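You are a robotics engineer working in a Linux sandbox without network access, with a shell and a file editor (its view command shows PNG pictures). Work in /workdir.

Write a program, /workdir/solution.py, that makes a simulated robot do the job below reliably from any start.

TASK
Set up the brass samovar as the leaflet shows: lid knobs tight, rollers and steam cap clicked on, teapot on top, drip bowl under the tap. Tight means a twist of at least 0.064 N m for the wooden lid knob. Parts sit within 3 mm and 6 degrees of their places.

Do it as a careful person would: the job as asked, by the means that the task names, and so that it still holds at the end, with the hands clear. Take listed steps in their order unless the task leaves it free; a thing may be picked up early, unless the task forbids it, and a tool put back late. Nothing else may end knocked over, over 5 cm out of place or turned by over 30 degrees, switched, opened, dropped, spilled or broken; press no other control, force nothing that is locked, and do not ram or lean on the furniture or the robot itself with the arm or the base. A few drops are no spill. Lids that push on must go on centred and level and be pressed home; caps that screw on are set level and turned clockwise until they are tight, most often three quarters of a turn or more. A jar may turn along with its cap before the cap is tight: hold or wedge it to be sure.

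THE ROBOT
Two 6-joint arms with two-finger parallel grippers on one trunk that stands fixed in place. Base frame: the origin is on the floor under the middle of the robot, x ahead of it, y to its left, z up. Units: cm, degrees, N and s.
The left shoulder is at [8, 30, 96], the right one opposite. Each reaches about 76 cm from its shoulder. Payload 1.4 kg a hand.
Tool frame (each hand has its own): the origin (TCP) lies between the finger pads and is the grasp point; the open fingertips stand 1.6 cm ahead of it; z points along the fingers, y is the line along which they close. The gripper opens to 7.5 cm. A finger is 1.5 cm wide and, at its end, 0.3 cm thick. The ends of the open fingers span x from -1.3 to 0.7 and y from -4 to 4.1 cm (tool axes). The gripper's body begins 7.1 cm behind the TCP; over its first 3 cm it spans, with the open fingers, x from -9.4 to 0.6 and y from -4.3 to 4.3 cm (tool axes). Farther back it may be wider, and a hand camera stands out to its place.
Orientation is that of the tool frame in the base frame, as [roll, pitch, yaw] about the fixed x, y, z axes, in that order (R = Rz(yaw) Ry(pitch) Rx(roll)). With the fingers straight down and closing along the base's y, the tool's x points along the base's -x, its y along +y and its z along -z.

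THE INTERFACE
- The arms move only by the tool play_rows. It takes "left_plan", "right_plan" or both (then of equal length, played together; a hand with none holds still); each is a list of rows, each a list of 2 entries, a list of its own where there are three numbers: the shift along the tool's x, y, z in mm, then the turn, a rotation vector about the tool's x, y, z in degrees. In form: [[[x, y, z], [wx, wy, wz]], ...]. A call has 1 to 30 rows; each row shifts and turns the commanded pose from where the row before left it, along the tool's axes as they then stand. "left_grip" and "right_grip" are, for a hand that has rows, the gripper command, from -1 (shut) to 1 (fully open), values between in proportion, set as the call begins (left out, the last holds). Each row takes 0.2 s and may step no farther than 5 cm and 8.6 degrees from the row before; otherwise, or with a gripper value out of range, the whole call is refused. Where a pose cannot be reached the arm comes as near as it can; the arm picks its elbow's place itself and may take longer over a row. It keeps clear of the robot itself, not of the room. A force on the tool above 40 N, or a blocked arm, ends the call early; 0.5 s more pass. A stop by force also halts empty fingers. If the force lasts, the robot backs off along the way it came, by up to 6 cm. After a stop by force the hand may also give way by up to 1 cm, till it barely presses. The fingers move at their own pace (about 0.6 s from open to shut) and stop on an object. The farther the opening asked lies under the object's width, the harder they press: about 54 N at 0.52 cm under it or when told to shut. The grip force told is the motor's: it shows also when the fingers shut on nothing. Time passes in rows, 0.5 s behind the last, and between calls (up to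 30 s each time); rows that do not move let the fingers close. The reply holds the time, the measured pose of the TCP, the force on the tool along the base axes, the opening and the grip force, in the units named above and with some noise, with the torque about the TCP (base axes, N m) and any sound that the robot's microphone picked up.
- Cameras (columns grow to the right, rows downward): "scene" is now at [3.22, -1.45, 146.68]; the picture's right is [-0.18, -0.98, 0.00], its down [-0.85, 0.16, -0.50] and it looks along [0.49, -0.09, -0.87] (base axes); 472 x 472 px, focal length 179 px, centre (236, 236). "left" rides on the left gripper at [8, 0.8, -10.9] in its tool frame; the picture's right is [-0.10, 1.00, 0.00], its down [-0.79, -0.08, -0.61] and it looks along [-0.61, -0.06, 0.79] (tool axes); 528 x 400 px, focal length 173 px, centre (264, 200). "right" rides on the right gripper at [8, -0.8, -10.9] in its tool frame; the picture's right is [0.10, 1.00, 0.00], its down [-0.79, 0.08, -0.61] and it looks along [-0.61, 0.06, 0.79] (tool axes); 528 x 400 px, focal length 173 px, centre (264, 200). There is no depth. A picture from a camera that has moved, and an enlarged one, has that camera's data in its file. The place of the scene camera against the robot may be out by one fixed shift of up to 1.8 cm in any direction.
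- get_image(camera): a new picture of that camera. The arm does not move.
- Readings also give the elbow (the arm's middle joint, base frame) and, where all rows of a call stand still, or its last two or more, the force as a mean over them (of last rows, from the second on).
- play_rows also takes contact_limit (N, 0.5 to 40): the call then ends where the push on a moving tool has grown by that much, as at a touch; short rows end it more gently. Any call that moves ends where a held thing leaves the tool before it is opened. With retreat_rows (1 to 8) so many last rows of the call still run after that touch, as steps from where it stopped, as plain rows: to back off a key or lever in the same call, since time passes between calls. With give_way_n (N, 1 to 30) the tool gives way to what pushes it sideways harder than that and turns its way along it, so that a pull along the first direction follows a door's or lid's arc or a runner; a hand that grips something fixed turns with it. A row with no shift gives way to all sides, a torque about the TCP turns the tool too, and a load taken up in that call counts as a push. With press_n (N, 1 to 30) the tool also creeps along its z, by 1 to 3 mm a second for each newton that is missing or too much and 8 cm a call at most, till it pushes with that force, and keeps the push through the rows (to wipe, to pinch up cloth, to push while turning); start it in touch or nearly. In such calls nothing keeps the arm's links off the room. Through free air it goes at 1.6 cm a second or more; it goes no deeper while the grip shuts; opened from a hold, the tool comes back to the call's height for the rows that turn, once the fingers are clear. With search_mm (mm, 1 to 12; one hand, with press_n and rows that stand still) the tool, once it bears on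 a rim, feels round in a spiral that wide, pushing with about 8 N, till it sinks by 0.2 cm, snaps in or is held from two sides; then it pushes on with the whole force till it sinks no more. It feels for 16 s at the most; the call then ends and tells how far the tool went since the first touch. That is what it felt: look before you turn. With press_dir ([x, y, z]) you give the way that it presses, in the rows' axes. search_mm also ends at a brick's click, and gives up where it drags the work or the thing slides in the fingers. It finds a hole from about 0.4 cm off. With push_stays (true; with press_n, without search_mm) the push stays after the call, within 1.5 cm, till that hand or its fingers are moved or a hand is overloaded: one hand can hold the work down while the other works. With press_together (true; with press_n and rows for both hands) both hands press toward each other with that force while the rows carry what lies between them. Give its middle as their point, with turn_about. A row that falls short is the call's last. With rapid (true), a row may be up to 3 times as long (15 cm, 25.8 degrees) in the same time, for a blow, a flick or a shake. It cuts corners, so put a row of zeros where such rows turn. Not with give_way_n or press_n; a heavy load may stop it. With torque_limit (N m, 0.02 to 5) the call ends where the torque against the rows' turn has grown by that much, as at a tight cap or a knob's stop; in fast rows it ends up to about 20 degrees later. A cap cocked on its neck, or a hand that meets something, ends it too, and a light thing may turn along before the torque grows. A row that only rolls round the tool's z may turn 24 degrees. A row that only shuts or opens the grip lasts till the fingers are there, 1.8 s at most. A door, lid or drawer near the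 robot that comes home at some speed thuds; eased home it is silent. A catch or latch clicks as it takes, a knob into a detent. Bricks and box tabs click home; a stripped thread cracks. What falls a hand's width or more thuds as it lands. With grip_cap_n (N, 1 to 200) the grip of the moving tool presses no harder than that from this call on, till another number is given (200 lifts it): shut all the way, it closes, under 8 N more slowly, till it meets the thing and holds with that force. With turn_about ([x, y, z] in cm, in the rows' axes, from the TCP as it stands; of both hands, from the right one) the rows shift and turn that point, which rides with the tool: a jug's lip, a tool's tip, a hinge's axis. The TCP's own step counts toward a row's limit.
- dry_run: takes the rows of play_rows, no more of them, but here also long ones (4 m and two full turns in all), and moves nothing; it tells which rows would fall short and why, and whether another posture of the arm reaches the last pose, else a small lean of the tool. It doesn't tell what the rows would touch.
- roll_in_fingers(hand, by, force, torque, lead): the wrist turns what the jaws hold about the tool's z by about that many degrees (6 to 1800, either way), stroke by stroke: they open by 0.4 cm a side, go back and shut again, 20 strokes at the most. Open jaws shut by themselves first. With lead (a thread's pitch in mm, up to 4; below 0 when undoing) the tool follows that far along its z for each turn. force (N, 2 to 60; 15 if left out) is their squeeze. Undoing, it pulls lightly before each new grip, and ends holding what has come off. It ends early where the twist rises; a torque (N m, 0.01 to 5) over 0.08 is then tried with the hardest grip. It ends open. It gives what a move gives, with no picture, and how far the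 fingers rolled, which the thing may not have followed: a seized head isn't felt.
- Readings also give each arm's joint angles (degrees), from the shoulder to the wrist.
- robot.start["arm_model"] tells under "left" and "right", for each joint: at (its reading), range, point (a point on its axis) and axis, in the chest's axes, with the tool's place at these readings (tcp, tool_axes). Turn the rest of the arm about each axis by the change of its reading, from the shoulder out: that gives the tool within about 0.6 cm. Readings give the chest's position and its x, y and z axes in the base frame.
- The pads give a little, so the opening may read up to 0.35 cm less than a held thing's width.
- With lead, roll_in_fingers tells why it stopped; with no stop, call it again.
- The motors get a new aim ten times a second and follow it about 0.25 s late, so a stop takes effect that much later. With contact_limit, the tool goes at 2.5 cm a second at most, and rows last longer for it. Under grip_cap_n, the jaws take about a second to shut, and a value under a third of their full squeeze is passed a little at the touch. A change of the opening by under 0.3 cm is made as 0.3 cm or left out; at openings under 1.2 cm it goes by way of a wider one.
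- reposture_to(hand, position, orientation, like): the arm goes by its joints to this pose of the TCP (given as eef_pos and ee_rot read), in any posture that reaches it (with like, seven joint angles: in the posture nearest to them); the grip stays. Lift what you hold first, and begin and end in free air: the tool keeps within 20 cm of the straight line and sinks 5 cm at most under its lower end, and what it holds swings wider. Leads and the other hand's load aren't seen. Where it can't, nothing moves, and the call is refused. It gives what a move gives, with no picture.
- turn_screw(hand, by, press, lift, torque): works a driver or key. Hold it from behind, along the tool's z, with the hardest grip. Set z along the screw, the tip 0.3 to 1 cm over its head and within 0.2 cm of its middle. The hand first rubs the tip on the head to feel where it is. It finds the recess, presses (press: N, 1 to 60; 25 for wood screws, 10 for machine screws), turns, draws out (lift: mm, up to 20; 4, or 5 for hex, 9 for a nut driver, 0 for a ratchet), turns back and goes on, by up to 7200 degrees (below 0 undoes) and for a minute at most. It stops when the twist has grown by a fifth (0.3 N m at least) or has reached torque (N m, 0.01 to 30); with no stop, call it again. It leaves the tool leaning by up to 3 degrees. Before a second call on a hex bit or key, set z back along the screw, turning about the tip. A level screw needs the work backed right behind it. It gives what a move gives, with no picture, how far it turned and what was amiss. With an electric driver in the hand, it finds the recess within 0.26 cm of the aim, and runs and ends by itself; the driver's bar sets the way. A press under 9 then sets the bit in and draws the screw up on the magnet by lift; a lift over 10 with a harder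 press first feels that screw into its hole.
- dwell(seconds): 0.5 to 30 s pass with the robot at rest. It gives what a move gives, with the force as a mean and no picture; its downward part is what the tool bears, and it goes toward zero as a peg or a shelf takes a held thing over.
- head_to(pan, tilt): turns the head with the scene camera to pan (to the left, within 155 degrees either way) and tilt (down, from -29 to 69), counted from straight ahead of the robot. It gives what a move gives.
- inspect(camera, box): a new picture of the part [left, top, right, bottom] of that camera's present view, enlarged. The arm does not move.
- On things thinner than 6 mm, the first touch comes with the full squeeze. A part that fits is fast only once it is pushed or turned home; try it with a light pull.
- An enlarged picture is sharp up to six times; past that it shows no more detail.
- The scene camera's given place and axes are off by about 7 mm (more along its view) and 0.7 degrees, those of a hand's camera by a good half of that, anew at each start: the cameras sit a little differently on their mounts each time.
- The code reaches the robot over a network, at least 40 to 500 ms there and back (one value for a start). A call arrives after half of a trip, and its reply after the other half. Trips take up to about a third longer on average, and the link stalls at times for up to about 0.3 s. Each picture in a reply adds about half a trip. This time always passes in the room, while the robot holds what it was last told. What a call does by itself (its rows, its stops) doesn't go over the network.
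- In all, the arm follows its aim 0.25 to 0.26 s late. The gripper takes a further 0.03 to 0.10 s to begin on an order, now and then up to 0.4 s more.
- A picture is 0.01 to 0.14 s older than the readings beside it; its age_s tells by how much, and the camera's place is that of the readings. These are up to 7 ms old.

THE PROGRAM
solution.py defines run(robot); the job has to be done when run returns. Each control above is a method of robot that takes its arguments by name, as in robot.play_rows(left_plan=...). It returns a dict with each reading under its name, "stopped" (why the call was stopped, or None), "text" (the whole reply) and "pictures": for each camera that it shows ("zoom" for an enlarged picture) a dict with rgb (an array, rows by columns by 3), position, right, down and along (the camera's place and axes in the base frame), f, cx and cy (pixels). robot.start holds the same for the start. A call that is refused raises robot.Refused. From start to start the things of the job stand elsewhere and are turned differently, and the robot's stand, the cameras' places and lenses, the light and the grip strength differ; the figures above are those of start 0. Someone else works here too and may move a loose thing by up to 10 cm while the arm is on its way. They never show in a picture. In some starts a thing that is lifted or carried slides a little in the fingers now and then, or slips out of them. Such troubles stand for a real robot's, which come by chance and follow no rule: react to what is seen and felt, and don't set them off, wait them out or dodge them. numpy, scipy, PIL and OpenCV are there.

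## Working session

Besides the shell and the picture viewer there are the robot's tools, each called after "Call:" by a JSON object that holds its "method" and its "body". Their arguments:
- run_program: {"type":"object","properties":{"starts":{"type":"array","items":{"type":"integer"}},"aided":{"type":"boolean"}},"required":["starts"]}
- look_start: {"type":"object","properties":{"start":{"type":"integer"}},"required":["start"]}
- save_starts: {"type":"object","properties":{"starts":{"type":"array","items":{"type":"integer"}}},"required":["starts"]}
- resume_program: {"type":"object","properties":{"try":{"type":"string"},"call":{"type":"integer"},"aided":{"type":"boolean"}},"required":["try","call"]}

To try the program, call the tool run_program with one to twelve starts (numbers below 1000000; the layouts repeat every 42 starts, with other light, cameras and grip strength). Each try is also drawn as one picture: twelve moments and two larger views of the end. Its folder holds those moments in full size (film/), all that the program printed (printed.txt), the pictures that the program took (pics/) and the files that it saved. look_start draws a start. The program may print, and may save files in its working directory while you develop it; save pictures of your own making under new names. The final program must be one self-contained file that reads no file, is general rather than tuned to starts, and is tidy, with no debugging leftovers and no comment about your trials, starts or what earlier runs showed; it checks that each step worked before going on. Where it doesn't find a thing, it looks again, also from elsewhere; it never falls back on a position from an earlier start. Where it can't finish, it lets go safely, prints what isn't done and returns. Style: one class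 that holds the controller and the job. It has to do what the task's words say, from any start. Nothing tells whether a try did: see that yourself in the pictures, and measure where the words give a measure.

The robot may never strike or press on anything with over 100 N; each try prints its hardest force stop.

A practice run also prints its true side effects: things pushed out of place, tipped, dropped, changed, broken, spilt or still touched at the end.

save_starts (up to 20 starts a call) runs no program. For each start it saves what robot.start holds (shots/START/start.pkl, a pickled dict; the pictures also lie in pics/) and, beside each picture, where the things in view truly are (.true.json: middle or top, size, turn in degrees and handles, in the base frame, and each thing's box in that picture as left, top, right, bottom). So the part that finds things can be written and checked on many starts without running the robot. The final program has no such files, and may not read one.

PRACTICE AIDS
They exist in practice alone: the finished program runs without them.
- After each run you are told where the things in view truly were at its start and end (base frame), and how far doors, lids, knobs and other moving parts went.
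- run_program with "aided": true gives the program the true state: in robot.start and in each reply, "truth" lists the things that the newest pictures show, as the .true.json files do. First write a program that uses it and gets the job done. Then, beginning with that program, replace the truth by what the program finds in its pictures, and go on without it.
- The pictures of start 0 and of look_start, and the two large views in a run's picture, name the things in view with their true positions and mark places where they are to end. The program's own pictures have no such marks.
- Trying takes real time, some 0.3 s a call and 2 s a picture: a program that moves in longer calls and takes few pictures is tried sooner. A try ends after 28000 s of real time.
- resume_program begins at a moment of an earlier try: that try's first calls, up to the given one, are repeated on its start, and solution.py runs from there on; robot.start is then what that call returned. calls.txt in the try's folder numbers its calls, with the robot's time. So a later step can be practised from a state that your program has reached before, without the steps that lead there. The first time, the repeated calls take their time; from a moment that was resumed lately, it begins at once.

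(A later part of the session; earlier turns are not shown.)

```bash
cd /workdir && cat src/e_arm.py src/f_head.py src/h_move.py
```

```text
# ---------------------------------------------------------------- an arm

def joint(offset, axis, degrees):
    """Poses at an offset, turned about x, y or z (0, 1, 2) by each of the angles."""
    T = np.tile(pose(offset), np.shape(degrees) + (1, 1))
    i, j = (axis + 1) % 3, (axis + 2) % 3
    T[..., i, i] = T[..., j, j] = np.cos(np.radians(degrees))
    T[..., j, i] = np.sin(np.radians(degrees))
    T[..., i, j] = -T[..., j, i]
    return T


class Arm:
    """One arm's kinematics, and what has been learnt of how its true joints differ from their readings.

    Joint angles are true ones unless they are called readings. The errors are a Kalman filter's state:
    joint offsets, joint flex under load, a twist of the base, and one of the tool that fades with travel.
    """
    LOW, HIGH = np.array([-148, -88, 16, -88, 2, -118]), np.array([173, 118, 175, 88, 178, 118])
    PARKED = np.array([-66, -8, 92, 78, 90, 0.])
    FLANGE = pose((16.63, 0, -4.4), turn(Y * 90))
    WEIGHTS = ((1, (0, 0, 13), 12), (2, (12, 0, 5), 9), (3, (4, 0, 2), 4.5), (4, (3, 0, 0), 4), (5, (8, 0, 0), 6))
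    FRICTION = np.array([0.25, 0.17, 0.08, 0.52, 0.44, 0.38])
    SLIP = np.array([0.16, 0.35, 0.45, 0.35, 0.3, 0.7])
    STIFFNESS = np.radians([80, 80, 80, 10, 10, 10])
    FLEX, FLEX_DOUBT = np.array([0, 0, 0, 0, 0, 0.]), np.array([0.01, 0.3, 0.3, 1, 1, 1])
    LOCAL_DOUBT = np.array([0.1, 0.1, 0.1, 0.2, 0.2, 0.2])

    # Spheres (x, y, z, radius) that cover the links, the gripper's body and a finger.
    LINK_SPHERES = {1: [(0, 0, 13, 6), (0, 0, 20, 6)], 2: [(6.1 * k, 0, 1.5 * k, 5.5) for k in range(5)],
                    3: [(7.4, 0, 6.3, 5.2), (7.4, 0, 0, 4.5)]}
    PALM_SPHERES = np.array([(x, y, -7.6, 2.3) for x in (-8.2, -5.7, -3.2, -0.7) for y in (-3, 0, 3)]
                            + [(-4.4, 0, z, 3.8) for z in (-11, -14, -17, -20)]
                            + [(-8.5, 0, -10, 2.4), (2, 0, -13.5, 1.8), (5.3, 0, -13, 1.8), (8.7, 0, -11.8, 1.9)])
    FINGER_SPHERES = finger_spheres()

    def __init__(self, name):
        self.name, self.side = name, 1 if name == 'left' else -1
        self.shoulder = np.array([6, 30 * self.side, 96])
        self.errors = np.r_[np.zeros(6), self.FLEX, np.zeros(12)]
        self.doubt = np.diag(np.r_[[2.0] * 6, self.FLEX_DOUBT, 1.2, 1.2, 0.4, 0.3, 0.3, 1, self.LOCAL_DOUBT] ** 2)
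        self.readings = self.command = self.held = None
        self.load, self.push, self.bias = 0.0, np.zeros(3), np.zeros(6)
        self.hand = Frame(np.eye(4), PALM)
        self.camera = Frame(np.eye(4), parent=self.hand)
        self.fingers = [Frame(np.eye(4), shape, self.hand) for shape in FINGERS]
        self.limbs = Frame(np.eye(4), FOREARM), Frame(np.eye(4), WRIST)

    def links(self, q):
        """The frames of the six links and of the tool."""
        q, s = np.moveaxis(np.asarray(q, float), -1, 0), self.side
        steps = (joint(self.shoulder, 2, -s * q[0]), joint((2, 0, 0), 1, q[1]), joint((0, 0, 26.4), 1, q[2] - 90),
                 joint((24.5, 0, 6), 1, q[3]), joint((7.4, 0, 0), 2, s * (q[4] - 90)), joint((0, 0, 0), 0, -s * q[5]),
                 self.FLANGE)
        return list(itertools.accumulate(steps, np.matmul))

    def angles(self, T):
        """The joint angles that put the tool at the poses; NaN where none do."""
        wrist = T @ inv(self.FLANGE)
        x, y, z = np.moveaxis(wrist[..., :3, 3] - self.shoulder, -1, 0)
        pan = np.arctan2(y, x)
        R = joint((0, 0, 0), 2, -np.degrees(pan)) @ wrist
        pitch, roll = np.arctan2(-R[..., 2, 0], R[..., 0, 0]), np.arctan2(-R[..., 1, 2], R[..., 1, 1])
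        u, v = np.hypot(x, y) - 2 - 7.4 * np.cos(pitch), z + 7.4 * np.sin(pitch)
        with np.errstate(invalid='ignore'):
            lean = np.pi / 2 - np.arctan2(v, u) - np.arccos((60.71 + u * u + v * v) / (52.8 * np.hypot(u, v)))
        fore = np.arctan2(6, 24.5) - np.arctan2(v - 26.4 * np.cos(lean), u - 26.4 * np.sin(lean))
        yaw = np.arcsin(np.clip(R[..., 1, 0], -1, 1))
        return np.degrees(np.stack([-self.side * pan, lean, fore - lean + np.pi / 2, pitch - fore,
                                    np.pi / 2 + self.side * yaw, -self.side * roll], -1))

    def jacobian(self, q):
        """The tool's shift and turn (base axes) for a degree of each joint."""
        links, s = self.links(q), self.side
        axes = [sign * link[:3, k] for link, k, sign in zip(links, (2, 1, 1, 1, 2, 0), (-s, 1, 1, 1, s, -s))]
        return np.array([np.r_[np.radians(np.cross(a, links[6][:3, 3] - link[:3, 3])), a]
                         for a, link in zip(axes, links)]).T

    def torques(self, q, force):
        """The joint torques, in N m, that go with a force at the tool."""
        return np.degrees(force @ self.jacobian(q)[:3]) / 100

    def weight(self, q):
        """The torques that the arm's own weight and its load put on the joints."""
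        links, J = self.links(q), self.jacobian(q)
        total = self.torques(q, -Z * self.load)
        for k, middle, newtons in self.WEIGHTS:
            rise = np.degrees(J[2]) + np.cross(J[3:].T, apply(links[k], middle) - links[6][:3, 3])[:, 2]
            total[:k + 1] -= newtons * rise[:k + 1] / 100
        return total

    def friction(self, q):
        """The degrees by which each joint trails its command."""
        return self.FRICTION + 0.09 * abs(self.weight(q))

    def true_angles(self, readings, errors=None):
        errors = self.errors if errors is None else errors
        return readings + errors[:6] + errors[6:12] * self.weight(readings)

    def as_readings(self, q):
        guess = 2 * q - self.true_angles(q)
        return guess + q - self.true_angles(guess)

    def _base(self, errors):
        return pose(self.shoulder) @ untwist(errors[12:18]) @ pose(-self.shoulder)

    def place(self, q, errors=None):
        """Where the tool truly is at these joint angles."""
        errors = self.errors if errors is None else errors
        return self._base(errors) @ self.links(q)[6] @ untwist(errors[18:])

    def reach(self, T):
        """The joint angles that truly put the tool at the poses."""
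        return self.angles(inv(self._base(self.errors)) @ T @ inv(untwist(self.errors[18:])))

    def room(self, q):
        """How many degrees the joints have left to their nearest limit."""
        readings = q - self.errors[:6]
        return np.nan_to_num(np.minimum(readings - self.LOW, self.HIGH - readings).min(-1), nan=-99)

    def spheres(self, q, width):
        """Centres and radii of the spheres that cover the arm; the fingers' come first."""
        finger = self.FINGER_SPHERES + np.c_[0, 1, 0, 0] * np.reshape(width, (-1, 1, 1)) / 2
        palm = self.PALM_SPHERES.copy()
        palm[-1, 1] = 0.8 * self.side
        links, base, tool = self.links(q), self._base(self.errors), self.place(q)
        groups = [(tool, finger), (tool, finger * [1, -1, 1, 1]), (tool, palm[None])]
        groups += [(base @ links[k], np.array([spheres])) for k, spheres in self.LINK_SPHERES.items()]
        return (np.hstack([local[..., :3] @ T[:, :3, :3].swapaxes(1, 2) + T[:, None, :3, 3] for T, local in groups]),
                np.concatenate([local[0, :, 3] for _, local in groups]))

    def opened_to(self, width):
        self.width = width
        for side, finger in zip((-1, 1), self.fingers):
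            finger.T = pose(Y * side * width / 2)

    def moved_to(self, readings):
        if self.readings is not None:
            fade = np.r_[np.ones(18), [np.exp(-max(norm(readings - self.readings) - 0.3, 0) / 40)] * 6]
            self.errors *= fade
            self.doubt = self.doubt * np.outer(fade, fade) + np.diag((1 - fade ** 2) * np.r_[[0] * 18, self.LOCAL_DOUBT] ** 2)
        self.readings, self.q = readings, self.true_angles(readings)
        self.hand.T = self.expected = self.place(self.q)
        for limb, link in zip(self.limbs, self.links(self.q)[2:]):
            limb.T = self._base(self.errors) @ link

    def _sensitivity(self):
        nudged = self.errors + 1e-3 * np.eye(24)
        return np.array([twist(inv(self.expected) @ self.place(self.true_angles(self.readings, e), e))
                         for e in nudged]).T / 1e-3

    def hand_doubt(self):
        H = self._sensitivity()
        return H @ self.doubt @ H.T

    def learn(self, covariance):
        """Takes in a fit that has moved the hand's frame and left it with this covariance."""
        H, seen = self._sensitivity(), self.hand.T
        before = H @ self.doubt @ H.T
        gain = self.doubt @ H.T @ inv(before)
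        for _ in range(2):
            self.errors = self.errors + gain @ twist(inv(self.expected) @ seen)
            self.moved_to(self.readings)
        self.doubt = self.doubt - gain @ (before - covariance) @ gain.T


# ---------------------------------------------------------------- the controller and the job

class Failed(Exception):
    """A step did not work out."""


class Seat:
    """The place of a part on its carrier.

    rims are the heights over that place at which the part enters something. The way is the offsets that
    it passes on coming there. A part stands proud until it is fixed. The limits are those of its misfit.
    """

    def __init__(self, name, kind, carrier, T, rims, fixing=None, way=None):
        self.name, self.kind, self.carrier, self.T, self.rims, self.fixing = name, kind, carrier, T, rims, fixing
        self.way = np.array(way or [(0, 0, rims[0] + 1.5)], float)
        self.proud = {'screw': 0.27, 'click': 0.1, None: 0.0}[fixing]
        self.limits = np.array([0.5, 0.5, 12, 1] if fixing else [0.24, 0.24, 4.5, 4])


LIFT, HOVER, TIGHT_DRAG = 4.0, 0.6, 1.0
SEATS = [Seat('left roller', ROLLER, None, pose((-3.15, 9.4, 15), turn(Y * 90)), [1.0], 'click'),
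         Seat('right roller', ROLLER, None, pose((-3.15, -9.4, 15), turn(Y * 90)), [1.0], 'click'),
         Seat('tap key', KEY, None, pose((-9.82, 0, 7.6)), [2.1]),
         Seat('ring lid', LID, None, pose((0, 0, 16.6)), [3.5, 0.65]),
         Seat('left knob', KNOB, LID, pose((0, 4.61, 1.08)), [1.0], 'screw'),
         Seat('right knob', KNOB, LID, pose((0, -4.61, 1.08)), [1.0], 'screw'),
         Seat('steam cap', STEAM_CAP, LID, pose((-4.63, 0, 1.08)), [0.8], 'click'),
         Seat('flue cap', FLUE_CAP, None, pose((0, 0, 20.04)), [0.6]),
         Seat('crown', CROWN, LID, pose((0, 0, 1.28)), [4.5, 1.2]),
         Seat('teapot', TEAPOT, CROWN, pose((0, 0, 5.34)), [0.7]),
         Seat('teapot lid', TEAPOT_LID, TEAPOT, pose((0, 0, 6.2)), [0.6]),
         Seat('drip bowl', BOWL, None, pose((-12.9, 0, 0)), [0.0], way=[(-5, 0, 1.2), (0, 0, 1.2)])]


class SamovarJob:
    """Holds what is known of the robot and the table, and does the job."""

    def __init__(self, robot):
        self.robot = robot
        self.arms = Arm('left'), Arm('right')
        self.head = Frame(np.eye(4), parent=Frame(np.eye(4)))
        self.fixtures, self.boards, self.parts, self.refuted, self.casts, self.heard = [], [], [], [], {}, ''

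    def other(self, arm):
        return self.arms[arm is self.arms[0]]

    # ------------------------------------------------------------ moving

    def take(self, reply):
        """Takes in the readings of a reply."""
        self.reply = reply
        self.heard += str(reply.get('heard', ''))
        for arm in self.arms:
            # The joints' readings are rounded; those of the tool refine them.
            q = np.delete(reply[f'{arm.name}_joint angles'], 2)
            T, weights = arm.links(q)[6], np.array([2, 2, 2, 0.8, 0.8, 0.8])
            R = Rotation.from_euler('xyz', reply[f'{arm.name}_ee_rot'], degrees=True).as_matrix()
            error = weights * np.r_[reply[f'{arm.name}_eef_pos'] - T[:3, 3], rotvec(R @ T[:3, :3].T)]
            J = arm.jacobian(q) * weights[:, None]
            arm.moved_to(q + np.linalg.solve(J.T @ J + np.eye(6), J.T @ error))
            arm.opened_to(reply[f'{arm.name}_grip_width'])

    def resync(self, arm):
        """Commands the arm to stay where it is, so that its command is known again."""
        arm.push, arm.bias = np.zeros(3), np.zeros(6)
        arm.command = np.clip(arm.readings + arm.torques(arm.q, Z * arm.load) / arm.STIFFNESS, arm.LOW + 0.5, arm.HIGH - 0.5)
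        T = arm.links(arm.command)[6]
        self.take(self.robot.reposture_to(
            hand=arm.name, position=T[:3, 3].tolist(), like=np.insert(arm.command, 2, 0).tolist(),
            orientation=Rotation.from_matrix(T[:3, :3]).as_euler('xyz', degrees=True).tolist()))

    def play(self, arm, commands, opening=None, **options):
        """Sends the joint commands as rows of the tool."""
        commands, rows = np.clip(commands, arm.LOW + 0.5, arm.HIGH - 0.5), []
        for a, b in zip([arm.command, *commands], commands):
            step = twist(inv(arm.links(a)[6]) @ arm.links(b)[6])
            tools = arm.links(np.linspace(a, b, 2 + int(max(norm(step[:3]) / 4.5, norm(step[3:]) / 7.8))))[6]
            rows += [[(10 * T[:3, 3]).tolist(), rotvec(T).tolist()] for T in inv(tools[:-1]) @ tools[1:]]
        if opening is not None:
            options[f'{arm.name}_grip'] = opening / 3.75 - 1
        for k in range(0, len(rows), 30):
            self.take(self.robot.play_rows(**{f'{arm.name}_plan': rows[k:k + 30]}, **options))
            trouble = self.reply['stopped'] or 'out of reach' in self.reply['text'] and 'a pose was out of reach'
            if trouble:
                if arm.held and 'left the tool' in trouble:
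                    self.lose(arm)
                self.resync(arm)
                raise Failed(f'the {arm.name} arm was stopped: {trouble}')
        arm.command = commands[-1]
        if abs(arm.command - arm.readings).max() > 6 + norm(arm.push):
            self.resync(arm)
            raise Failed(f'the {arm.name} arm did not follow')

    def drive(self, arm, path, opening=None, push=0 * Z, lead=1.0):
        """Runs along a path of readings, one to a row, leading each joint that moves by its friction.

        The command also bears the load and, growing or fading over the first rows, a push (a vector in N).
        """
        ways = np.sign(np.diff(path, axis=0).round(4))
        pushes = arm.push + np.outer(np.minimum(np.arange(len(path)) / min(3, len(ways)), 1), push - arm.push)
        commands = [q + arm.bias + arm.torques(q, Z * arm.load + force) / arm.STIFFNESS + way * lead * arm.friction(q)
                    for q, force, way in zip(path, pushes, np.vstack([ways[:1], ways]))]
        arm.push = push
        self.play(arm, commands + commands[-1:], opening)
        return ways[-1]

    def follow(self, arm, corners, pace=3.0, opening=None, push=0 * Z, lead=1.0, free=True):
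        """Moves through the corners, easing in and out. In free air, what the joints lag goes into their bias."""
        if np.isnan(corners).any():
            raise Failed(f'out of the {arm.name} arm\'s reach')
        path = [arm.readings]
        for corner in corners:
            a = path[-1]
            b = a + (arm.as_readings(corner) - a) * (abs(corner - arm.true_angles(a)) > 0.03)
            step = twist(inv(arm.links(a)[6]) @ arm.links(b)[6])
            size = max(norm(step[:3]) / pace, max(norm(step[3:]), abs(b - a).max()) / (2.2 * pace))
            share = np.linspace(0, 1, 4 + int(1.4 * size))[1:, None]
            path += list(a + (b - a) * share ** 2 * (3 - 2 * share))
        way = self.drive(arm, np.array(path), opening, push, lead)
        if free and not push.any():
            lag = abs(way) * np.clip(b - arm.readings - way * (1 - lead) * arm.friction(b), -3, 3)
            scatter = np.clip(lag, -0.6, 0.6)
            arm.bias = np.clip(arm.bias + lag - scatter + 0.2 * scatter * (abs(arm.readings - path[0]) > 0.7), -2.5, 2.5)

    def bear(self, arm, push=0 * Z):
        """Stays in place and pushes with this force."""
        self.follow(arm, [arm.q], 1.5, push=push, free=False)

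    def back_off(self, arm, *shifts):
        """Moves the hand away by the shifts, or by as much of them as is in reach."""
        for share in (1, 0.7, 0.4):
            for pull in (0, 0.5, 1):
                inward = pull * unit((arm.shoulder - arm.hand.T[:3, 3]) * [1, 1, 0])
                corners = np.array([arm.reach(shifted(arm.hand.T, share * shift + inward)) for shift in shifts])
                if arm.room(corners).min() > 1:
                    return self.follow(arm, corners, 1.5)
        raise Failed(f'the {arm.name} hand cannot back off')

    def travel(self, arm, tool, opening=None, pace=3.0):
        """Takes the tool to a pose by a clear way."""
        goal = arm.reach(tool)
        if arm.room(goal) < 0.5:
            raise Failed(f'out of the {arm.name} arm\'s reach')
        if self.apart(arm, goal[None]).min() < 1:
            self.park(self.other(arm))
        self.follow(arm, self.route(arm, goal), pace, opening)

    def park(self, arm):
        """Takes the arm to its side, out of the way and out of the head's view."""
        if abs(arm.q - arm.PARKED).max() > 5:
            self.follow(arm, self.route(arm, arm.PARKED), 4)
            self.resync(arm)

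    def grip(self, arm, opening, force=200):
        self.play(arm, [arm.command] * (2 if opening else 7), opening, grip_cap_n=force)

    def correction(self, arm, tool, tip, leeway):
        """The turns of the wrist's joints that, with the shoulder's, bring the tip (tool axes) to its place.

        leeway tells how many degrees the tool may be off about the base's axes.
        """
        q, weights, joints = arm.q.copy(), 1 / np.r_[0.02, 0.02, 0.02, leeway], [1, 3, 4, 5]
        for _ in range(3):
            T, J = arm.place(q), arm.jacobian(q)
            J[:3] += np.radians(np.cross(J[3:].T, T[:3, :3] @ tip)).T
            error = np.r_[apply(tool, tip) - apply(T, tip), rotvec(tool @ inv(T))]
            q[joints] += np.linalg.lstsq(J[:, joints] * weights[:, None], error * weights, rcond=None)[0]
        return (q - arm.q) * (np.arange(6) > 2)

    def settle(self, arm, tool, tip=Z, within=0.25):
        """Brings the tip (tool axes) near to its place by all joints."""
        for _ in range(3):
            if norm(apply(tool, tip) - apply(arm.hand.T, tip)) > within or norm(rotvec(tool @ inv(arm.hand.T))) > 1.3:
                self.follow(arm, [arm.reach(tool)], 1, lead=0.9)

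    def aim(self, arm, tool, tip, leeway=(1.2, 1.2, 1.2), slack=1.0):
        """Trims the wrist so that the shoulder alone will lower the tip to its place; tells if it had to.

        All joints stick and slip. The fewer of them move, the straighter the last millimetres are.
        Each joint is led a little harder until it has slipped.
        """
        leads, last = np.full(6, 0.8), np.zeros(6)
        for k in range(7):
            error = self.correction(arm, tool, tip, leeway)
            error *= abs(error) > arm.SLIP * (0.55 + 0.06 * k) * slack
            if not error.any():
                return k > 0
            leads = np.where(error * last > 0, leads + 0.3, np.where(error * last < 0, 0.6, leads))
            self.follow(arm, [arm.q + error], 1, lead=leads, free=False)
            last = error
        return True

    def lower(self, arm, tool, tip):
        """Lowers the tip to the height of its place by the shoulder alone, or till it bears lightly on something."""
        for lead in (1, 1.35, 1.7):
            drop = (apply(tool, tip) - apply(arm.hand.T, tip))[2]
            if drop < -0.12:
                self.follow(arm, [arm.q + np.eye(6)[1] * drop / arm.jacobian(arm.q)[2, 1]], 0.5, lead=lead, free=False)
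```

```bash
cd /workdir && cat src/g_see.py src/i_plan.py src/j_look.py
```

```text
    # ------------------------------------------------------------ seeing the table

    def floor(self, points, reach=0.0):
        """The height of the table or board under the points, or within reach of them."""
        height = np.full(np.shape(points)[:-1], TABLE_HEIGHT)
        for board in self.boards:
            height += (np.abs(apply(inv(board.T), points)[..., :2]) - BOARD_HALF).max(-1) < reach
        return height

    def mosaic(self):
        """The table as the head sees it, put together from enlarged pictures."""
        whole = self.robot.get_image(camera='scene')['pictures']['scene']
        self.head.parent.T = camera_pose(whole)
        picture = Picture(whole, self.head)
        corners = picture.project(np.array(list(itertools.product((18, 74), (-72, 58), (74, 82)))))[0]
        side = int(picture.size.min() // 6)
        low, high = np.clip(corners.min(0), 0, None).astype(int), np.minimum(corners.max(0), picture.size - side + 1)
        tiles = [[self.robot.inspect(camera='scene', box=[u, v, u + side, v + side])['pictures']['zoom']
                  for u in range(low[0], int(high[0]), side)] for v in range(low[1], int(high[1]), side)]
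        rgb = np.vstack([np.hstack([tile['rgb'] for tile in row]) for row in tiles])
        return Picture(dict(tiles[0][0], rgb=rgb), self.head)

    def locate_fixture(self, picture, shape, xs, ys, yaws, step):
        """The best place for an upright thing within the ranges, block by block."""
        best = -1, None
        for x, y in itertools.product(np.arange(xs[0] + 7, xs[1] + 7, 14), np.arange(ys[0] + 7, ys[1] + 7, 14)):
            for yaw in yaws:
                thing = Frame(upright((x, y, TABLE_HEIGHT), yaw), shape)
                picture.things = [thing]
                score = snap([picture], thing, grid_moves(thing.T, (7, 7, 0, 0, 0, 4), (step, step, 1, 1, 1, 2)), step)
                best = max(best, (score, thing), key=first)
        return best[1]

    def find_fixtures(self, picture):
        """Finds the samovar, the boards, the table and the leaflet, and by them the head camera's true pose."""
        coarse = picture.cut(np.array([50, 0, TABLE_HEIGHT]), 200, [], 3)
        self.samovar = self.locate_fixture(coarse, SAMOVAR, (32, 74), (-28, 14), (-9, 0, 9), 0.5)
        x, y = self.samovar.T[:2, 3]
        self.boards = [self.locate_fixture(coarse, shape, (x - 22, x + 6), (y + side - 14, y + side + 14), (-9, 0, 9), 0.6)
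                       for shape, side in ((CUTTING_BOARD, 29), (GREEN_BOARD, -29))]
        self.table = self.locate_fixture(coarse, TABLE, (x - 38, x - 10), (y - 14, y + 14), (0,), 0.7)
        coarse.things = picture.things = [self.samovar, *self.boards, self.table]
        free = {thing: [1, 1, 0, 0, 0, 2] for thing in picture.things}
        fit([coarse], {self.head: [1.3, 1.3, 1.5, 0.7, 0.7, 0.7], **free}, (1, 0.7, 0.5, 0.3))
        for thing in picture.things:
            search([coarse], thing, [0.4, 0.4, 0, 0, 0, 1.5], (0.4, 0.2), 500)
        fit([picture], {self.head: [1.3, 1.3, 1.5, 0.7, 0.7, 0.7], **free}, (0.4, 0.25, 0.15, 0.1, 0.06),
            {self.head: np.eye(4)})
        if min(picture.support(thing)[0] for thing in picture.things[:3]) < 0.45:
            raise Failed('the samovar and its boards were not found')
        x, y = self.boards[0].T[:2, 3]
        self.leaflet = self.locate_fixture(coarse, LEAFLET, (x + 8, x + 36), (y - 12, y + 16), (-18, -9, 0, 9, 18), 0.7)
        self.fixtures = picture.things + [self.leaflet]

    def aloft(self, part):
        return part.middle[2] > TABLE_HEIGHT + 7

    def resting_doubt(self, part, shift, yaw):
        """How far a part's pose may be off, given that it rests on the table or leans on a board's edge."""
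        if self.aloft(part):
            return doubt_about(part, (shift, shift, shift), (4, 4, yaw))
        spread = self.floor(apply(part.T, part.shape.surface[::20]))
        if spread.min() < spread.max() and part.kind is not KEY or part.kind is KEY and part.T[2, 2] < 0.7:
            return doubt_about(part, (shift, shift, 0.4), (9, 9, yaw))
        lean = 0.5 if abs(part.T[2, 2]) > 0.7 else 4
        return doubt_about(part, (shift, shift, 0.06), (lean, lean, yaw))

    def guesses(self, picture, kind, spots):
        """The likeliest poses of a kind of part at the spots, by its colour and its edges."""
        size = int(kind.shape.reach * picture.f / norm(spots.mean(0) - picture.camera.world[:3, 3])) + 1
        share = cv2.blur(picture.coloured(kind.colour).astype(np.float32), (size, size))
        spots = spots[picture.sample(share, spots + Z * min(kind.shape.middle[2], 0.6 * kind.shape.reach)) > 0.1]
        blocks, found = np.floor(spots[:, :2] / 9) @ [1, 1000], []
        for block in np.unique(blocks):
            here = spots[blocks == block]
            for tilt in kind.rests:
                for yaw in kind.yaws(tilt, 360 if kind is LID else 20):
                    part = Part(kind, shifted(kind.resting(tilt, yaw), here.mean(0)))
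                    picture.things, picture.screens = [part], []
                    found.append((snap([picture], part, untwist(np.c_[here - here.mean(0), 0 * here]), 0.2), part))
        chosen = []
        for _, part in sorted(found, key=first, reverse=True):
            near = [other for other in chosen if norm(other.middle - part.middle) < 0.7 * kind.shape.reach]
            if len(near) < 3 and all(angle_between(other.T[:3, 2], part.T[:3, 2]) > 50 for other in near):
                chosen.append(part)
        return chosen[:8]

    def refine(self, pictures, part):
        """Fits a guess closely and returns how sure it is."""
        views = [picture.cut(part.middle, part.shape.reach + 1.5, [part]) for picture in pictures]
        search(views, part, self.resting_doubt(part, 0.25, 8), (0.2, 0.12, 0.07), 600)
        fit(views, {part: self.resting_doubt(part, 0.25, 8)}, (0.15, 0.08))
        if part.kind.period and part.T[2, 2] > 0.7:
            tries, start = [], part.T
            for yaw in np.arange(0, part.kind.period, 4):
                part.T = start @ upright((0, 0, 0), yaw)
                tries.append((sum(view.support(part)[0] for view in views), part.T))
            part.T = max(tries, key=first)[1]
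            fit(views, {part: self.resting_doubt(part, 0.25, 4)}, (0.15, 0.08))
        return np.mean([view.score(part) for view in views])

    def spots(self, picture, step):
        """A grid of the places on the table where a part would show in the picture."""
        xs, ys = np.arange(0.3, 50, step), np.arange(0.3 - TABLE_SIZE[1] / 2, TABLE_SIZE[1] / 2, step)
        spots = apply(self.table.T, np.stack(np.meshgrid(xs, ys, 0), -1).reshape(-1, 3))
        spots[:, 2] = self.floor(spots)
        return spots[picture.holds(picture.project(spots)[0]) & ~picture.hidden(spots + 1.2 * Z)]

    def colour_cast(self, picture):
        """How far the light and the camera shift the table's colour."""
        return np.median(picture.sample(picture.chroma, self.spots(picture, 2)), 0) - [-0.13, -0.02]

    def find_parts(self, picture):
        """Looks for the parts that are missing, the larger ones first."""
        picture.things, picture.screens = [], self.fixtures + self.parts
        spots = self.spots(picture, 0.3)
        picture.cast = self.casts['scene'] = self.colour_cast(picture)
        coarse = picture.cut(spots.mean(0), 200, [], 2)
        for kind in dict.fromkeys(KINDS):
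            wanted = KINDS.count(kind) - sum(part.kind is kind for part in self.parts)
            picture.screens = self.fixtures + self.parts
            scored = [(self.refine([picture], part), part) for part in self.guesses(coarse, kind, spots)] if wanted else []
            for score, part in sorted(scored, key=first, reverse=True):
                taken = cKDTree(np.vstack([apply(t.world, t.shape.surface) for t in self.parts + [self.samovar]]))
                clash = (taken.query(apply(part.T, part.shape.surface[::5]), distance_upper_bound=0.3)[0] < 0.3).mean()
                doubted = any(other.kind is kind and norm(other.middle - part.middle) < 1 for other in self.refuted)
                if wanted and score > 0.3 + 0.2 * doubted and clash < 0.1:
                    self.parts.append(part)
                    picture.screens, wanted = [part], wanted - 1
                    spots = spots[~picture.hidden(spots + 0.7 * Z)]

    # ------------------------------------------------------------ planning

    def obstacles(self, but=None):
        """A search tree over the surfaces of all that stands on the table."""
        things = [self.samovar, self.leaflet] + [part for part in self.parts if part is not but and not part.held]
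        stand = apply(self.boards[0].T, CUTTING_BOARD.surface[CUTTING_BOARD.surface[:, 2] > 1])
        return cKDTree(np.vstack([apply(thing.world, thing.shape.surface) for thing in things] + [stand]))

    def gaps(self, points, radii, tree):
        """How far spheres are from the things, the furniture and the robot's trunk (2 cm at most)."""
        length, half = TABLE_SIZE[0], TABLE_SIZE[1] / 2
        local = apply(inv(self.table.T), points)
        local[..., 1] = abs(local[..., 1])
        gaps = [box_distance(local, (0, 0, -60), (length, half, 0)), box_distance(local, (0, half + 6, -60), (length, 200, 28)),
                box_distance(points, (-8, -42, 0), (16.5, 42, 89.5)), box_distance(points, (-12, -8, 0), (6, 8, 160))]
        gaps += [box_distance(apply(inv(board.T), points), (*-BOARD_HALF, -9), (*BOARD_HALF, 1)) for board in self.boards]
        gaps = np.min(gaps, 0)
        for chosen in (radii < 1.1, radii >= 1.1):
            if chosen.any():
                found = tree.query(points[:, chosen], distance_upper_bound=radii[chosen].max() + 2)[0]
                gaps[:, chosen] = np.minimum(gaps[:, chosen], found)
        return np.minimum(gaps - radii, 2)

    def clearance(self, arm, q, width, tree):
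        """The least gap at each posture: of the fingers, and of the rest of the arm."""
        gaps, count = self.gaps(*arm.spheres(q, width), tree), 2 * len(arm.FINGER_SPHERES)
        return gaps[:, :count].min(1), gaps[:, count:].min(1)

    def apart(self, arm, q):
        """How far the arm keeps from the other at each posture, beyond what the robot itself asks for."""
        other, thinned = self.other(arm), np.r_[0:2 * len(arm.FINGER_SPHERES):4, 2 * len(arm.FINGER_SPHERES) - 1, -29:0]
        (points, radii), (centres, sizes) = arm.spheres(q, arm.width), other.spheres(other.q[None], other.width)
        gaps = norm(points[:, thinned, None] - centres[0, thinned], axis=-1) - sizes[thinned] - radii[thinned, None]
        return gaps.min((1, 2)) - 2

    def path_clearance(self, arm, path, tree):
        """The least gap at each posture, of the arm and what it holds."""
        gaps = *self.clearance(arm, path, arm.width, tree), self.apart(arm, path)
        if arm.held:
            surface, T = arm.held.shape.surface, arm.place(path) @ arm.held.T
            points = surface[::len(surface) // 100 + 1] @ T[:, :3, :3].swapaxes(1, 2) + T[:, None, :3, 3]
            gaps += (self.gaps(points, np.zeros(points.shape[1]), tree).min(1),)
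        return np.min(gaps, 0)

    def route(self, arm, goal):
        """The corners of a clear way to the goal's joint angles, as low as may be."""
        tree, ends = self.obstacles(), np.array([arm.q, goal])
        tools, near = arm.place(ends), self.path_clearance(arm, ends, tree)

        def clear(a, b):
            path = np.linspace(a, b, int(abs(b - a).max() / 1.5) + 3)
            away = abs(path[:, None] - ends).max(-1)
            return (self.path_clearance(arm, path, tree) >= np.minimum((near - 0.3 + away / 12).min(1), 1.7)).all()

        if clear(*ends):
            return [goal]
        for k in range(1200):
            spread = 6 + k / 25
            vias = np.array([ends[0] + (ends[1] - ends[0]) * share for share in np.sort(RANDOM.random(1 + k % 2))])
            if k % 4 == 3:
                vias = ends
            moves = RANDOM.normal(size=(len(vias), 3)) * spread / 3 + Z * spread * RANDOM.random()
            vias = arm.reach(np.array([shifted(T, move) for T, move in zip(arm.place(vias), moves)]))
            corners = [ends[0], *vias, goal]
            if arm.room(vias).min() > 3 and all(clear(a, b) for a, b in zip(corners, corners[1:])):
                return corners[1:]
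        raise Failed(f'no clear way for the {arm.name} arm')

    def reach_costs(self, arm, tools, widths, offsets, tree, leeway=0.0):
        """The cost of bringing the tool to each of the poses by way of the offsets; infinite where it can't."""
        q = np.array([arm.reach(shifted(tools, offset)) for offset in [np.zeros(3), *offsets]])
        room = arm.room(q).min(0)
        stretch = np.maximum(1.5 - np.nan_to_num(q[0, :, 2]) / 32, 0)
        costs = np.where(room > 3, 2 * np.maximum(1 - room / 16, 0) ** 2 + 2 * stretch ** 2, np.inf)
        for k, posture in enumerate(q):
            left = np.isfinite(costs)
            if left.any():
                fingers, rest = self.clearance(arm, posture[left], widths[left], tree)
                tight = np.maximum(1 - fingers / 0.5, 0) ** 2 + 2 * np.maximum(1 - rest / 1.2, 0) ** 2
                costs[left] += np.where((fingers > -0.03 - leeway) & (rest > -leeway), tight * (0.2 if k else 1), np.inf)
        return costs

    def hold_costs(self, kind, T, offsets, wanted=True):
        """For each arm and hold of a part at T: the cost, and the tool's pose, of the best of its twins."""
        tools = T @ kind.twins @ kind.tools[:, None]
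        surface = apply(T, kind.shape.surface)
        tree = cKDTree(np.vstack([self.scene.data[norm(self.scene.data - T[:3, 3], axis=1) < 35], surface]))
        widths = np.repeat([grip.opening for grip in kind.grips], len(kind.twins)).reshape(tools.shape[:2])
        costs = np.full((2,) + widths.shape, np.inf)
        for arm, cost, chosen in zip(self.arms, costs, np.broadcast_to(wanted, costs.shape[:2])):
            chosen = chosen[:, None] & (tools[..., 2, 2] < 0.15)
            cost[chosen] = self.reach_costs(arm, tools[chosen], widths[chosen], offsets, tree)
        costs += 0.5 * (1 + tools[..., 2, 2]) + tools[..., 2, 1] ** 2
        return costs.min(2), tools[np.arange(len(tools)), costs.argmin(2)]

    def stops(self, part):
        """Poses on free and level ground where the part may be put down for a new grip."""
        x, y = self.samovar.T[:2, 3]
        spots = np.stack(np.meshgrid(np.arange(26, 54.), y + np.arange(-24, 32.), 0), -1).reshape(-1, 3)
        spots[:, 2], reach = self.floor(spots), part.shape.reach
        foot = 0.75 * reach + 1
        free = self.scene.query(spots + Z)[0] - reach
        good = ((self.floor(spots, foot) == self.floor(spots, -foot)) & (free > 1.2)
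                & (apply(inv(self.table.T), spots)[:, 0] > reach + 3))
        chosen = []
        for spot in spots[good][np.argsort((0.04 * norm(spots[:, :2] - [38, 0], axis=1) - np.minimum(free, 5))[good])]:
            if all(norm(spot - other) > 9 for other in chosen):
                chosen.append(spot)
        rests = [tilt for tilt in part.kind.rests if (part.kind, tilt) not in ((KEY, 0), (KNOB, 180), (STEAM_CAP, 90))]
        return [shifted(part.kind.resting(tilt, yaw), spot) for spot in chosen[:4] for tilt in rests
                for yaw in part.kind.yaws(tilt, 30)]

    def plan(self, part, seat):
        """The next leg of the part's best way to its seat: cost, arm, grip, tool at the start, and the stop or None."""
        kind, lift, self.scene = part.kind, [LIFT * Z], self.obstacles(but=part)
        goal = self.goal(seat)
        start, tools = self.hold_costs(kind, part.T, lift)
        start += [grip.cost for grip in kind.grips]
        end = self.hold_costs(kind, goal, seat.way @ self.samovar.T[:3, :3].T)[0]
        totals, stops = [start + end], [None]
        if totals[0].min() > 3:
            stops += self.stops(part)
            middle = np.array([self.hold_costs(kind, T, lift)[0] for T in stops[1:]]).reshape(-1, *start.shape)
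            onward = (middle + end).min((1, 2), initial=np.inf) + 3
            second = (middle + onward[:, None, None]).min(0, initial=np.inf)
            onward = np.minimum(onward, (middle + second).min((1, 2), initial=np.inf) + 3)
            totals += list(start + middle + onward[:, None, None])
        stop, side, hold = np.unravel_index(np.argmin(totals), np.shape(totals))
        return np.min(totals), self.arms[side], kind.grips[hold], tools[side, hold], stops[stop]

    def stroke(self, arm, knob):
        """The worth of the arm's best clockwise stroke about a knob, and the tool's poses along it."""
        tree, best = self.obstacles(but=knob), (0, [])
        for pitch in range(30, 75, 5):
            tools = pose(knob.world[:3, 3]) @ spins(np.arange(720, 0, -5)) @ TURNING.tool(pitch, 1)
            good = self.reach_costs(arm, tools[:72], np.full(72, TURNING.opening), [], tree) < 1.3
            good &= np.nan_to_num(arm.reach(tools[:72])[:, 2]) > 48
            for clear, run in itertools.groupby(range(144), lambda k: good[k % 72]):
                run = list(run)
                spare = max(len(run) - 21, 0)
                run = run[spare // 2:][:21]
                best = max(best, (clear * (len(run) + spare / 3 - pitch / 15), tools[run]), key=first)
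        return best

    def carrier(self, seat):
        return next((part for part in self.parts if part.kind is seat.carrier), self.samovar)

    def goal(self, seat):
        return self.carrier(seat).world @ seat.T

    # ------------------------------------------------------------ looking with the hands

    def picture(self, arm, focus=None, radius=0.0):
        """A new picture from a hand's camera, or the head's if there is no arm; enlarged if there is a focus."""
        name, camera = (arm.name, arm.camera) if arm else ('scene', self.head)
        if focus is None:
            data = self.robot.get_image(camera=name)['pictures'][name]
        else:
            lens = Picture(self.robot.start['pictures'][name], camera)
            pixel, depth = lens.project(focus)
            half = np.clip(radius * lens.f / depth / lens.size[1], 1 / 12, 1 / 2) * lens.size
            pixel = np.clip(pixel, half, lens.size - half)
            data = self.robot.inspect(camera=name, box=[int(v) for v in np.r_[pixel - half, pixel + half]])['pictures']['zoom']
        screens = [self.leaflet] + [frame for each in self.arms for frame in (each.hand, *each.fingers)]
        screens += [limb for each in self.arms if each is not arm for limb in each.limbs]
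        picture = Picture(data, camera, self.fixtures[:4] + self.parts, screens)
        picture.cast = self.casts.get(name, picture.cast)
        return picture

    def views(self, focus, radius):
        """Enlarged pictures of a place from the hands that are near and face it."""
        spots = [apply(inv(arm.camera.world), focus) for arm in self.arms]
        return [self.picture(arm, focus, radius) for arm, spot in zip(self.arms, spots)
                if norm(spot) < 40 and (abs(spot[:2]) < spot[2] * np.array([1.3, 1])).all()]

    def calibrate(self, arm):
        """Finds the hand's camera against its own fingers, and then the hand against the table."""
        pictures = []
        for opening, position, lean in ((3.0, (28, 28, 106), 8), (7.5, (30, 16, 102), 22)):
            R = turn(Z * -15 * arm.side) @ turn(Y * (180 - lean))
            self.travel(arm, pose(np.multiply(position, [1, arm.side, 1]), R), opening, 4)
            pictures.append(self.picture(arm, apply(arm.hand.T, -Z), 4.5))
            pictures[-1].things = [Frame(finger.T, finger.shape, arm.hand) for finger in arm.fingers]
            pictures[-1].screens = []
        given, doubt = arm.camera.T, [0.45, 0.45, 0.45, 0.4, 0.4, 0.4]
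        search(pictures, arm.camera, doubt, (0.3, 0.15, 0.08), 1500)
        fit(pictures, {arm.camera: doubt}, (0.1, 0.06, 0.04), {arm.camera: given})
        if np.mean([picture.support(finger)[0] for picture in pictures for finger in picture.things]) < 0.45:
            raise Failed(f'the {arm.name} camera does not show its fingers')
        self.casts[arm.name] = self.colour_cast(self.register(arm, (1.2, 0.7, 0.4, 0.2)))

    def track_samovar(self):
        """Finds by the head how far the samovar has slid, which it does easily."""
        picture, start = self.picture(None, self.samovar.middle, 15), self.samovar.T
        picture.things, picture.screens = [self.samovar], picture.screens + self.parts
        if picture.support(self.samovar)[1] > 250:
            search([picture], self.samovar, [0.4, 0.4, 0, 0, 0, 1.5], (0.3, 0.15), 600)
            fit([picture], {self.samovar: [0.3, 0.3, 0, 0, 0, 1]}, (0.15, 0.1, 0.06), {self.samovar: start})
            if picture.support(self.samovar)[0] < 0.35:
                self.samovar.T = start
                raise Failed('the samovar is not where it was')

    def register(self, arm, slacks=(0.4, 0.2)):
        """Learns where the hand truly is from its whole picture, and returns that."""
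        picture = self.picture(arm)
        picture.screens += self.parts + [self.table]
        picture.things = self.fixtures[:3]
        doubt = arm.hand_doubt()
        search([picture], arm.hand, doubt, slacks, 1000 * len(slacks))
        picture.things = self.fixtures[:4]
        if len(slacks) > 2:
            snap([picture], self.table, grid_moves(self.table.T, (14, 0, 0, 0, 0, 0), (0.2, 1, 1, 1, 1, 1)), 0.3)
        fitted = fit([picture], {arm.hand: doubt, self.table: [0.2, 0.1, 0, 0, 0, 0.1]}, (0.3, 0.15, 0.08),
                     {arm.hand: arm.expected})
        arm.learn(fitted[arm.hand])
        return picture

    def viewpoint(self, arm, probes, rises, distances, avoid=None):
        """A clear pose of the tool whose camera sees the probes, from the side of the direction to avoid."""
        n, focus = 1500, probes.mean(0)
        rise, far, below = RANDOM.uniform(*rises, n), RANDOM.uniform(*distances, n), RANDOM.uniform(16, 34, n)
        azimuth = heading(focus - arm.shoulder) + RANDOM.uniform(-100, 100, n)
        sight = joint(focus, 2, azimuth) @ joint((0, 0, 0), 1, rise) @ pose(R=np.c_[Y, Z, X])
        cameras = sight @ joint((0, 0, 0), 2, RANDOM.uniform(-25, 25, n)) @ joint((0, 0, 0), 0, -below)
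        cameras[:, :3, 3] -= far[:, None] * sight[:, :3, 2]
        tools = cameras @ inv(arm.camera.T)
        q = arm.reach(tools)
        costs = far / 25 + norm(q - arm.q, axis=1) / 400
        if avoid is not None:
            costs += 2 * np.sin(np.radians(azimuth - heading(avoid) + 90)) ** 2
        good = np.flatnonzero(arm.room(q) > 6)
        good = good[np.argsort(costs[good])[:300]]
        if len(good):
            good = good[self.path_clearance(arm, q[good], self.obstacles()) > 1.9][:50]
        if not len(good):
            raise Failed(f'the {arm.name} hand finds no place to look from')
        other = self.other(arm)
        screens = [self.samovar, self.leaflet, other.hand, *other.fingers, *other.limbs]
        screens += [part for part in self.parts if part.set or norm(part.middle - focus) > 1]
        for k in good:
            costs[k] += 3 * hidden_by(screens, cameras[k, :3, 3], probes).mean()
        return tools[good[costs[good].argmin()]]

    def observe(self, pictures, free, slacks=(0.2, 0.1, 0.05), priors=None):
        """Fits the free things and the hands whose cameras took the pictures, and lets the arms learn from it."""
        arms = [arm for arm in self.arms if any(picture.camera is arm.camera for picture in pictures)]
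        free = {**free, **{arm.hand: arm.hand_doubt() for arm in arms}}
        if any(picture.camera is self.head for picture in pictures):
            free[self.head] = [0.02, 0.02, 0.02, 0.05, 0.05, 0.02]
        fitted = fit(pictures, free, slacks, priors)
        for arm in arms:
            arm.learn(fitted[arm.hand])
        return fitted

    def recognise(self, pictures, part):
        """Tries every way in which the part may rest near its place, keeps the best, and returns its score."""
        kind, middle = part.kind, part.middle
        spots = middle + 0.2 * (np.stack(np.mgrid[:15, :15, :1], -1).reshape(-1, 3) - [7, 7, 0])
        spots[:, 2] = self.floor(spots)
        views = [picture.cut(middle, kind.shape.reach + 2, [part], 2) for picture in pictures]
        starts = [part.T]
        for tilt in kind.rests:
            found = []
            for yaw in kind.yaws(tilt, 360 if kind is LID else 15):
                part.T = shifted(kind.resting(tilt, yaw), spots.mean(0))
                found.append((snap(views, part, untwist(np.c_[spots - spots.mean(0), 0 * spots]), 0.12), part.T))
            starts += [T for _, T in sorted(found, key=first, reverse=True)[:3]]
        found = []
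        for part.T in starts:
            found.append((self.refine(pictures, part), part.T))
        score, part.T = max(found, key=first)
        return score

    def refute(self, part):
        self.parts.remove(part)
        self.refuted.append(part)
        raise Failed(f'the {part.kind.name} is not where it seemed')

    def examine(self, arm, part):
        """Takes a close look at a loose part from above."""
        self.travel(arm, self.viewpoint(arm, apply(part.T, part.shape.surface[::40]), (40, 60), (19, 25)), pace=4)
        self.register(arm)
        pictures = [self.picture(each, part.middle, part.shape.reach + 2) for each in (arm, None)]
        score = self.recognise(pictures[:1], part)
        if score < 0.3:
            self.refute(part)
        part.examined = True
        return pictures
```

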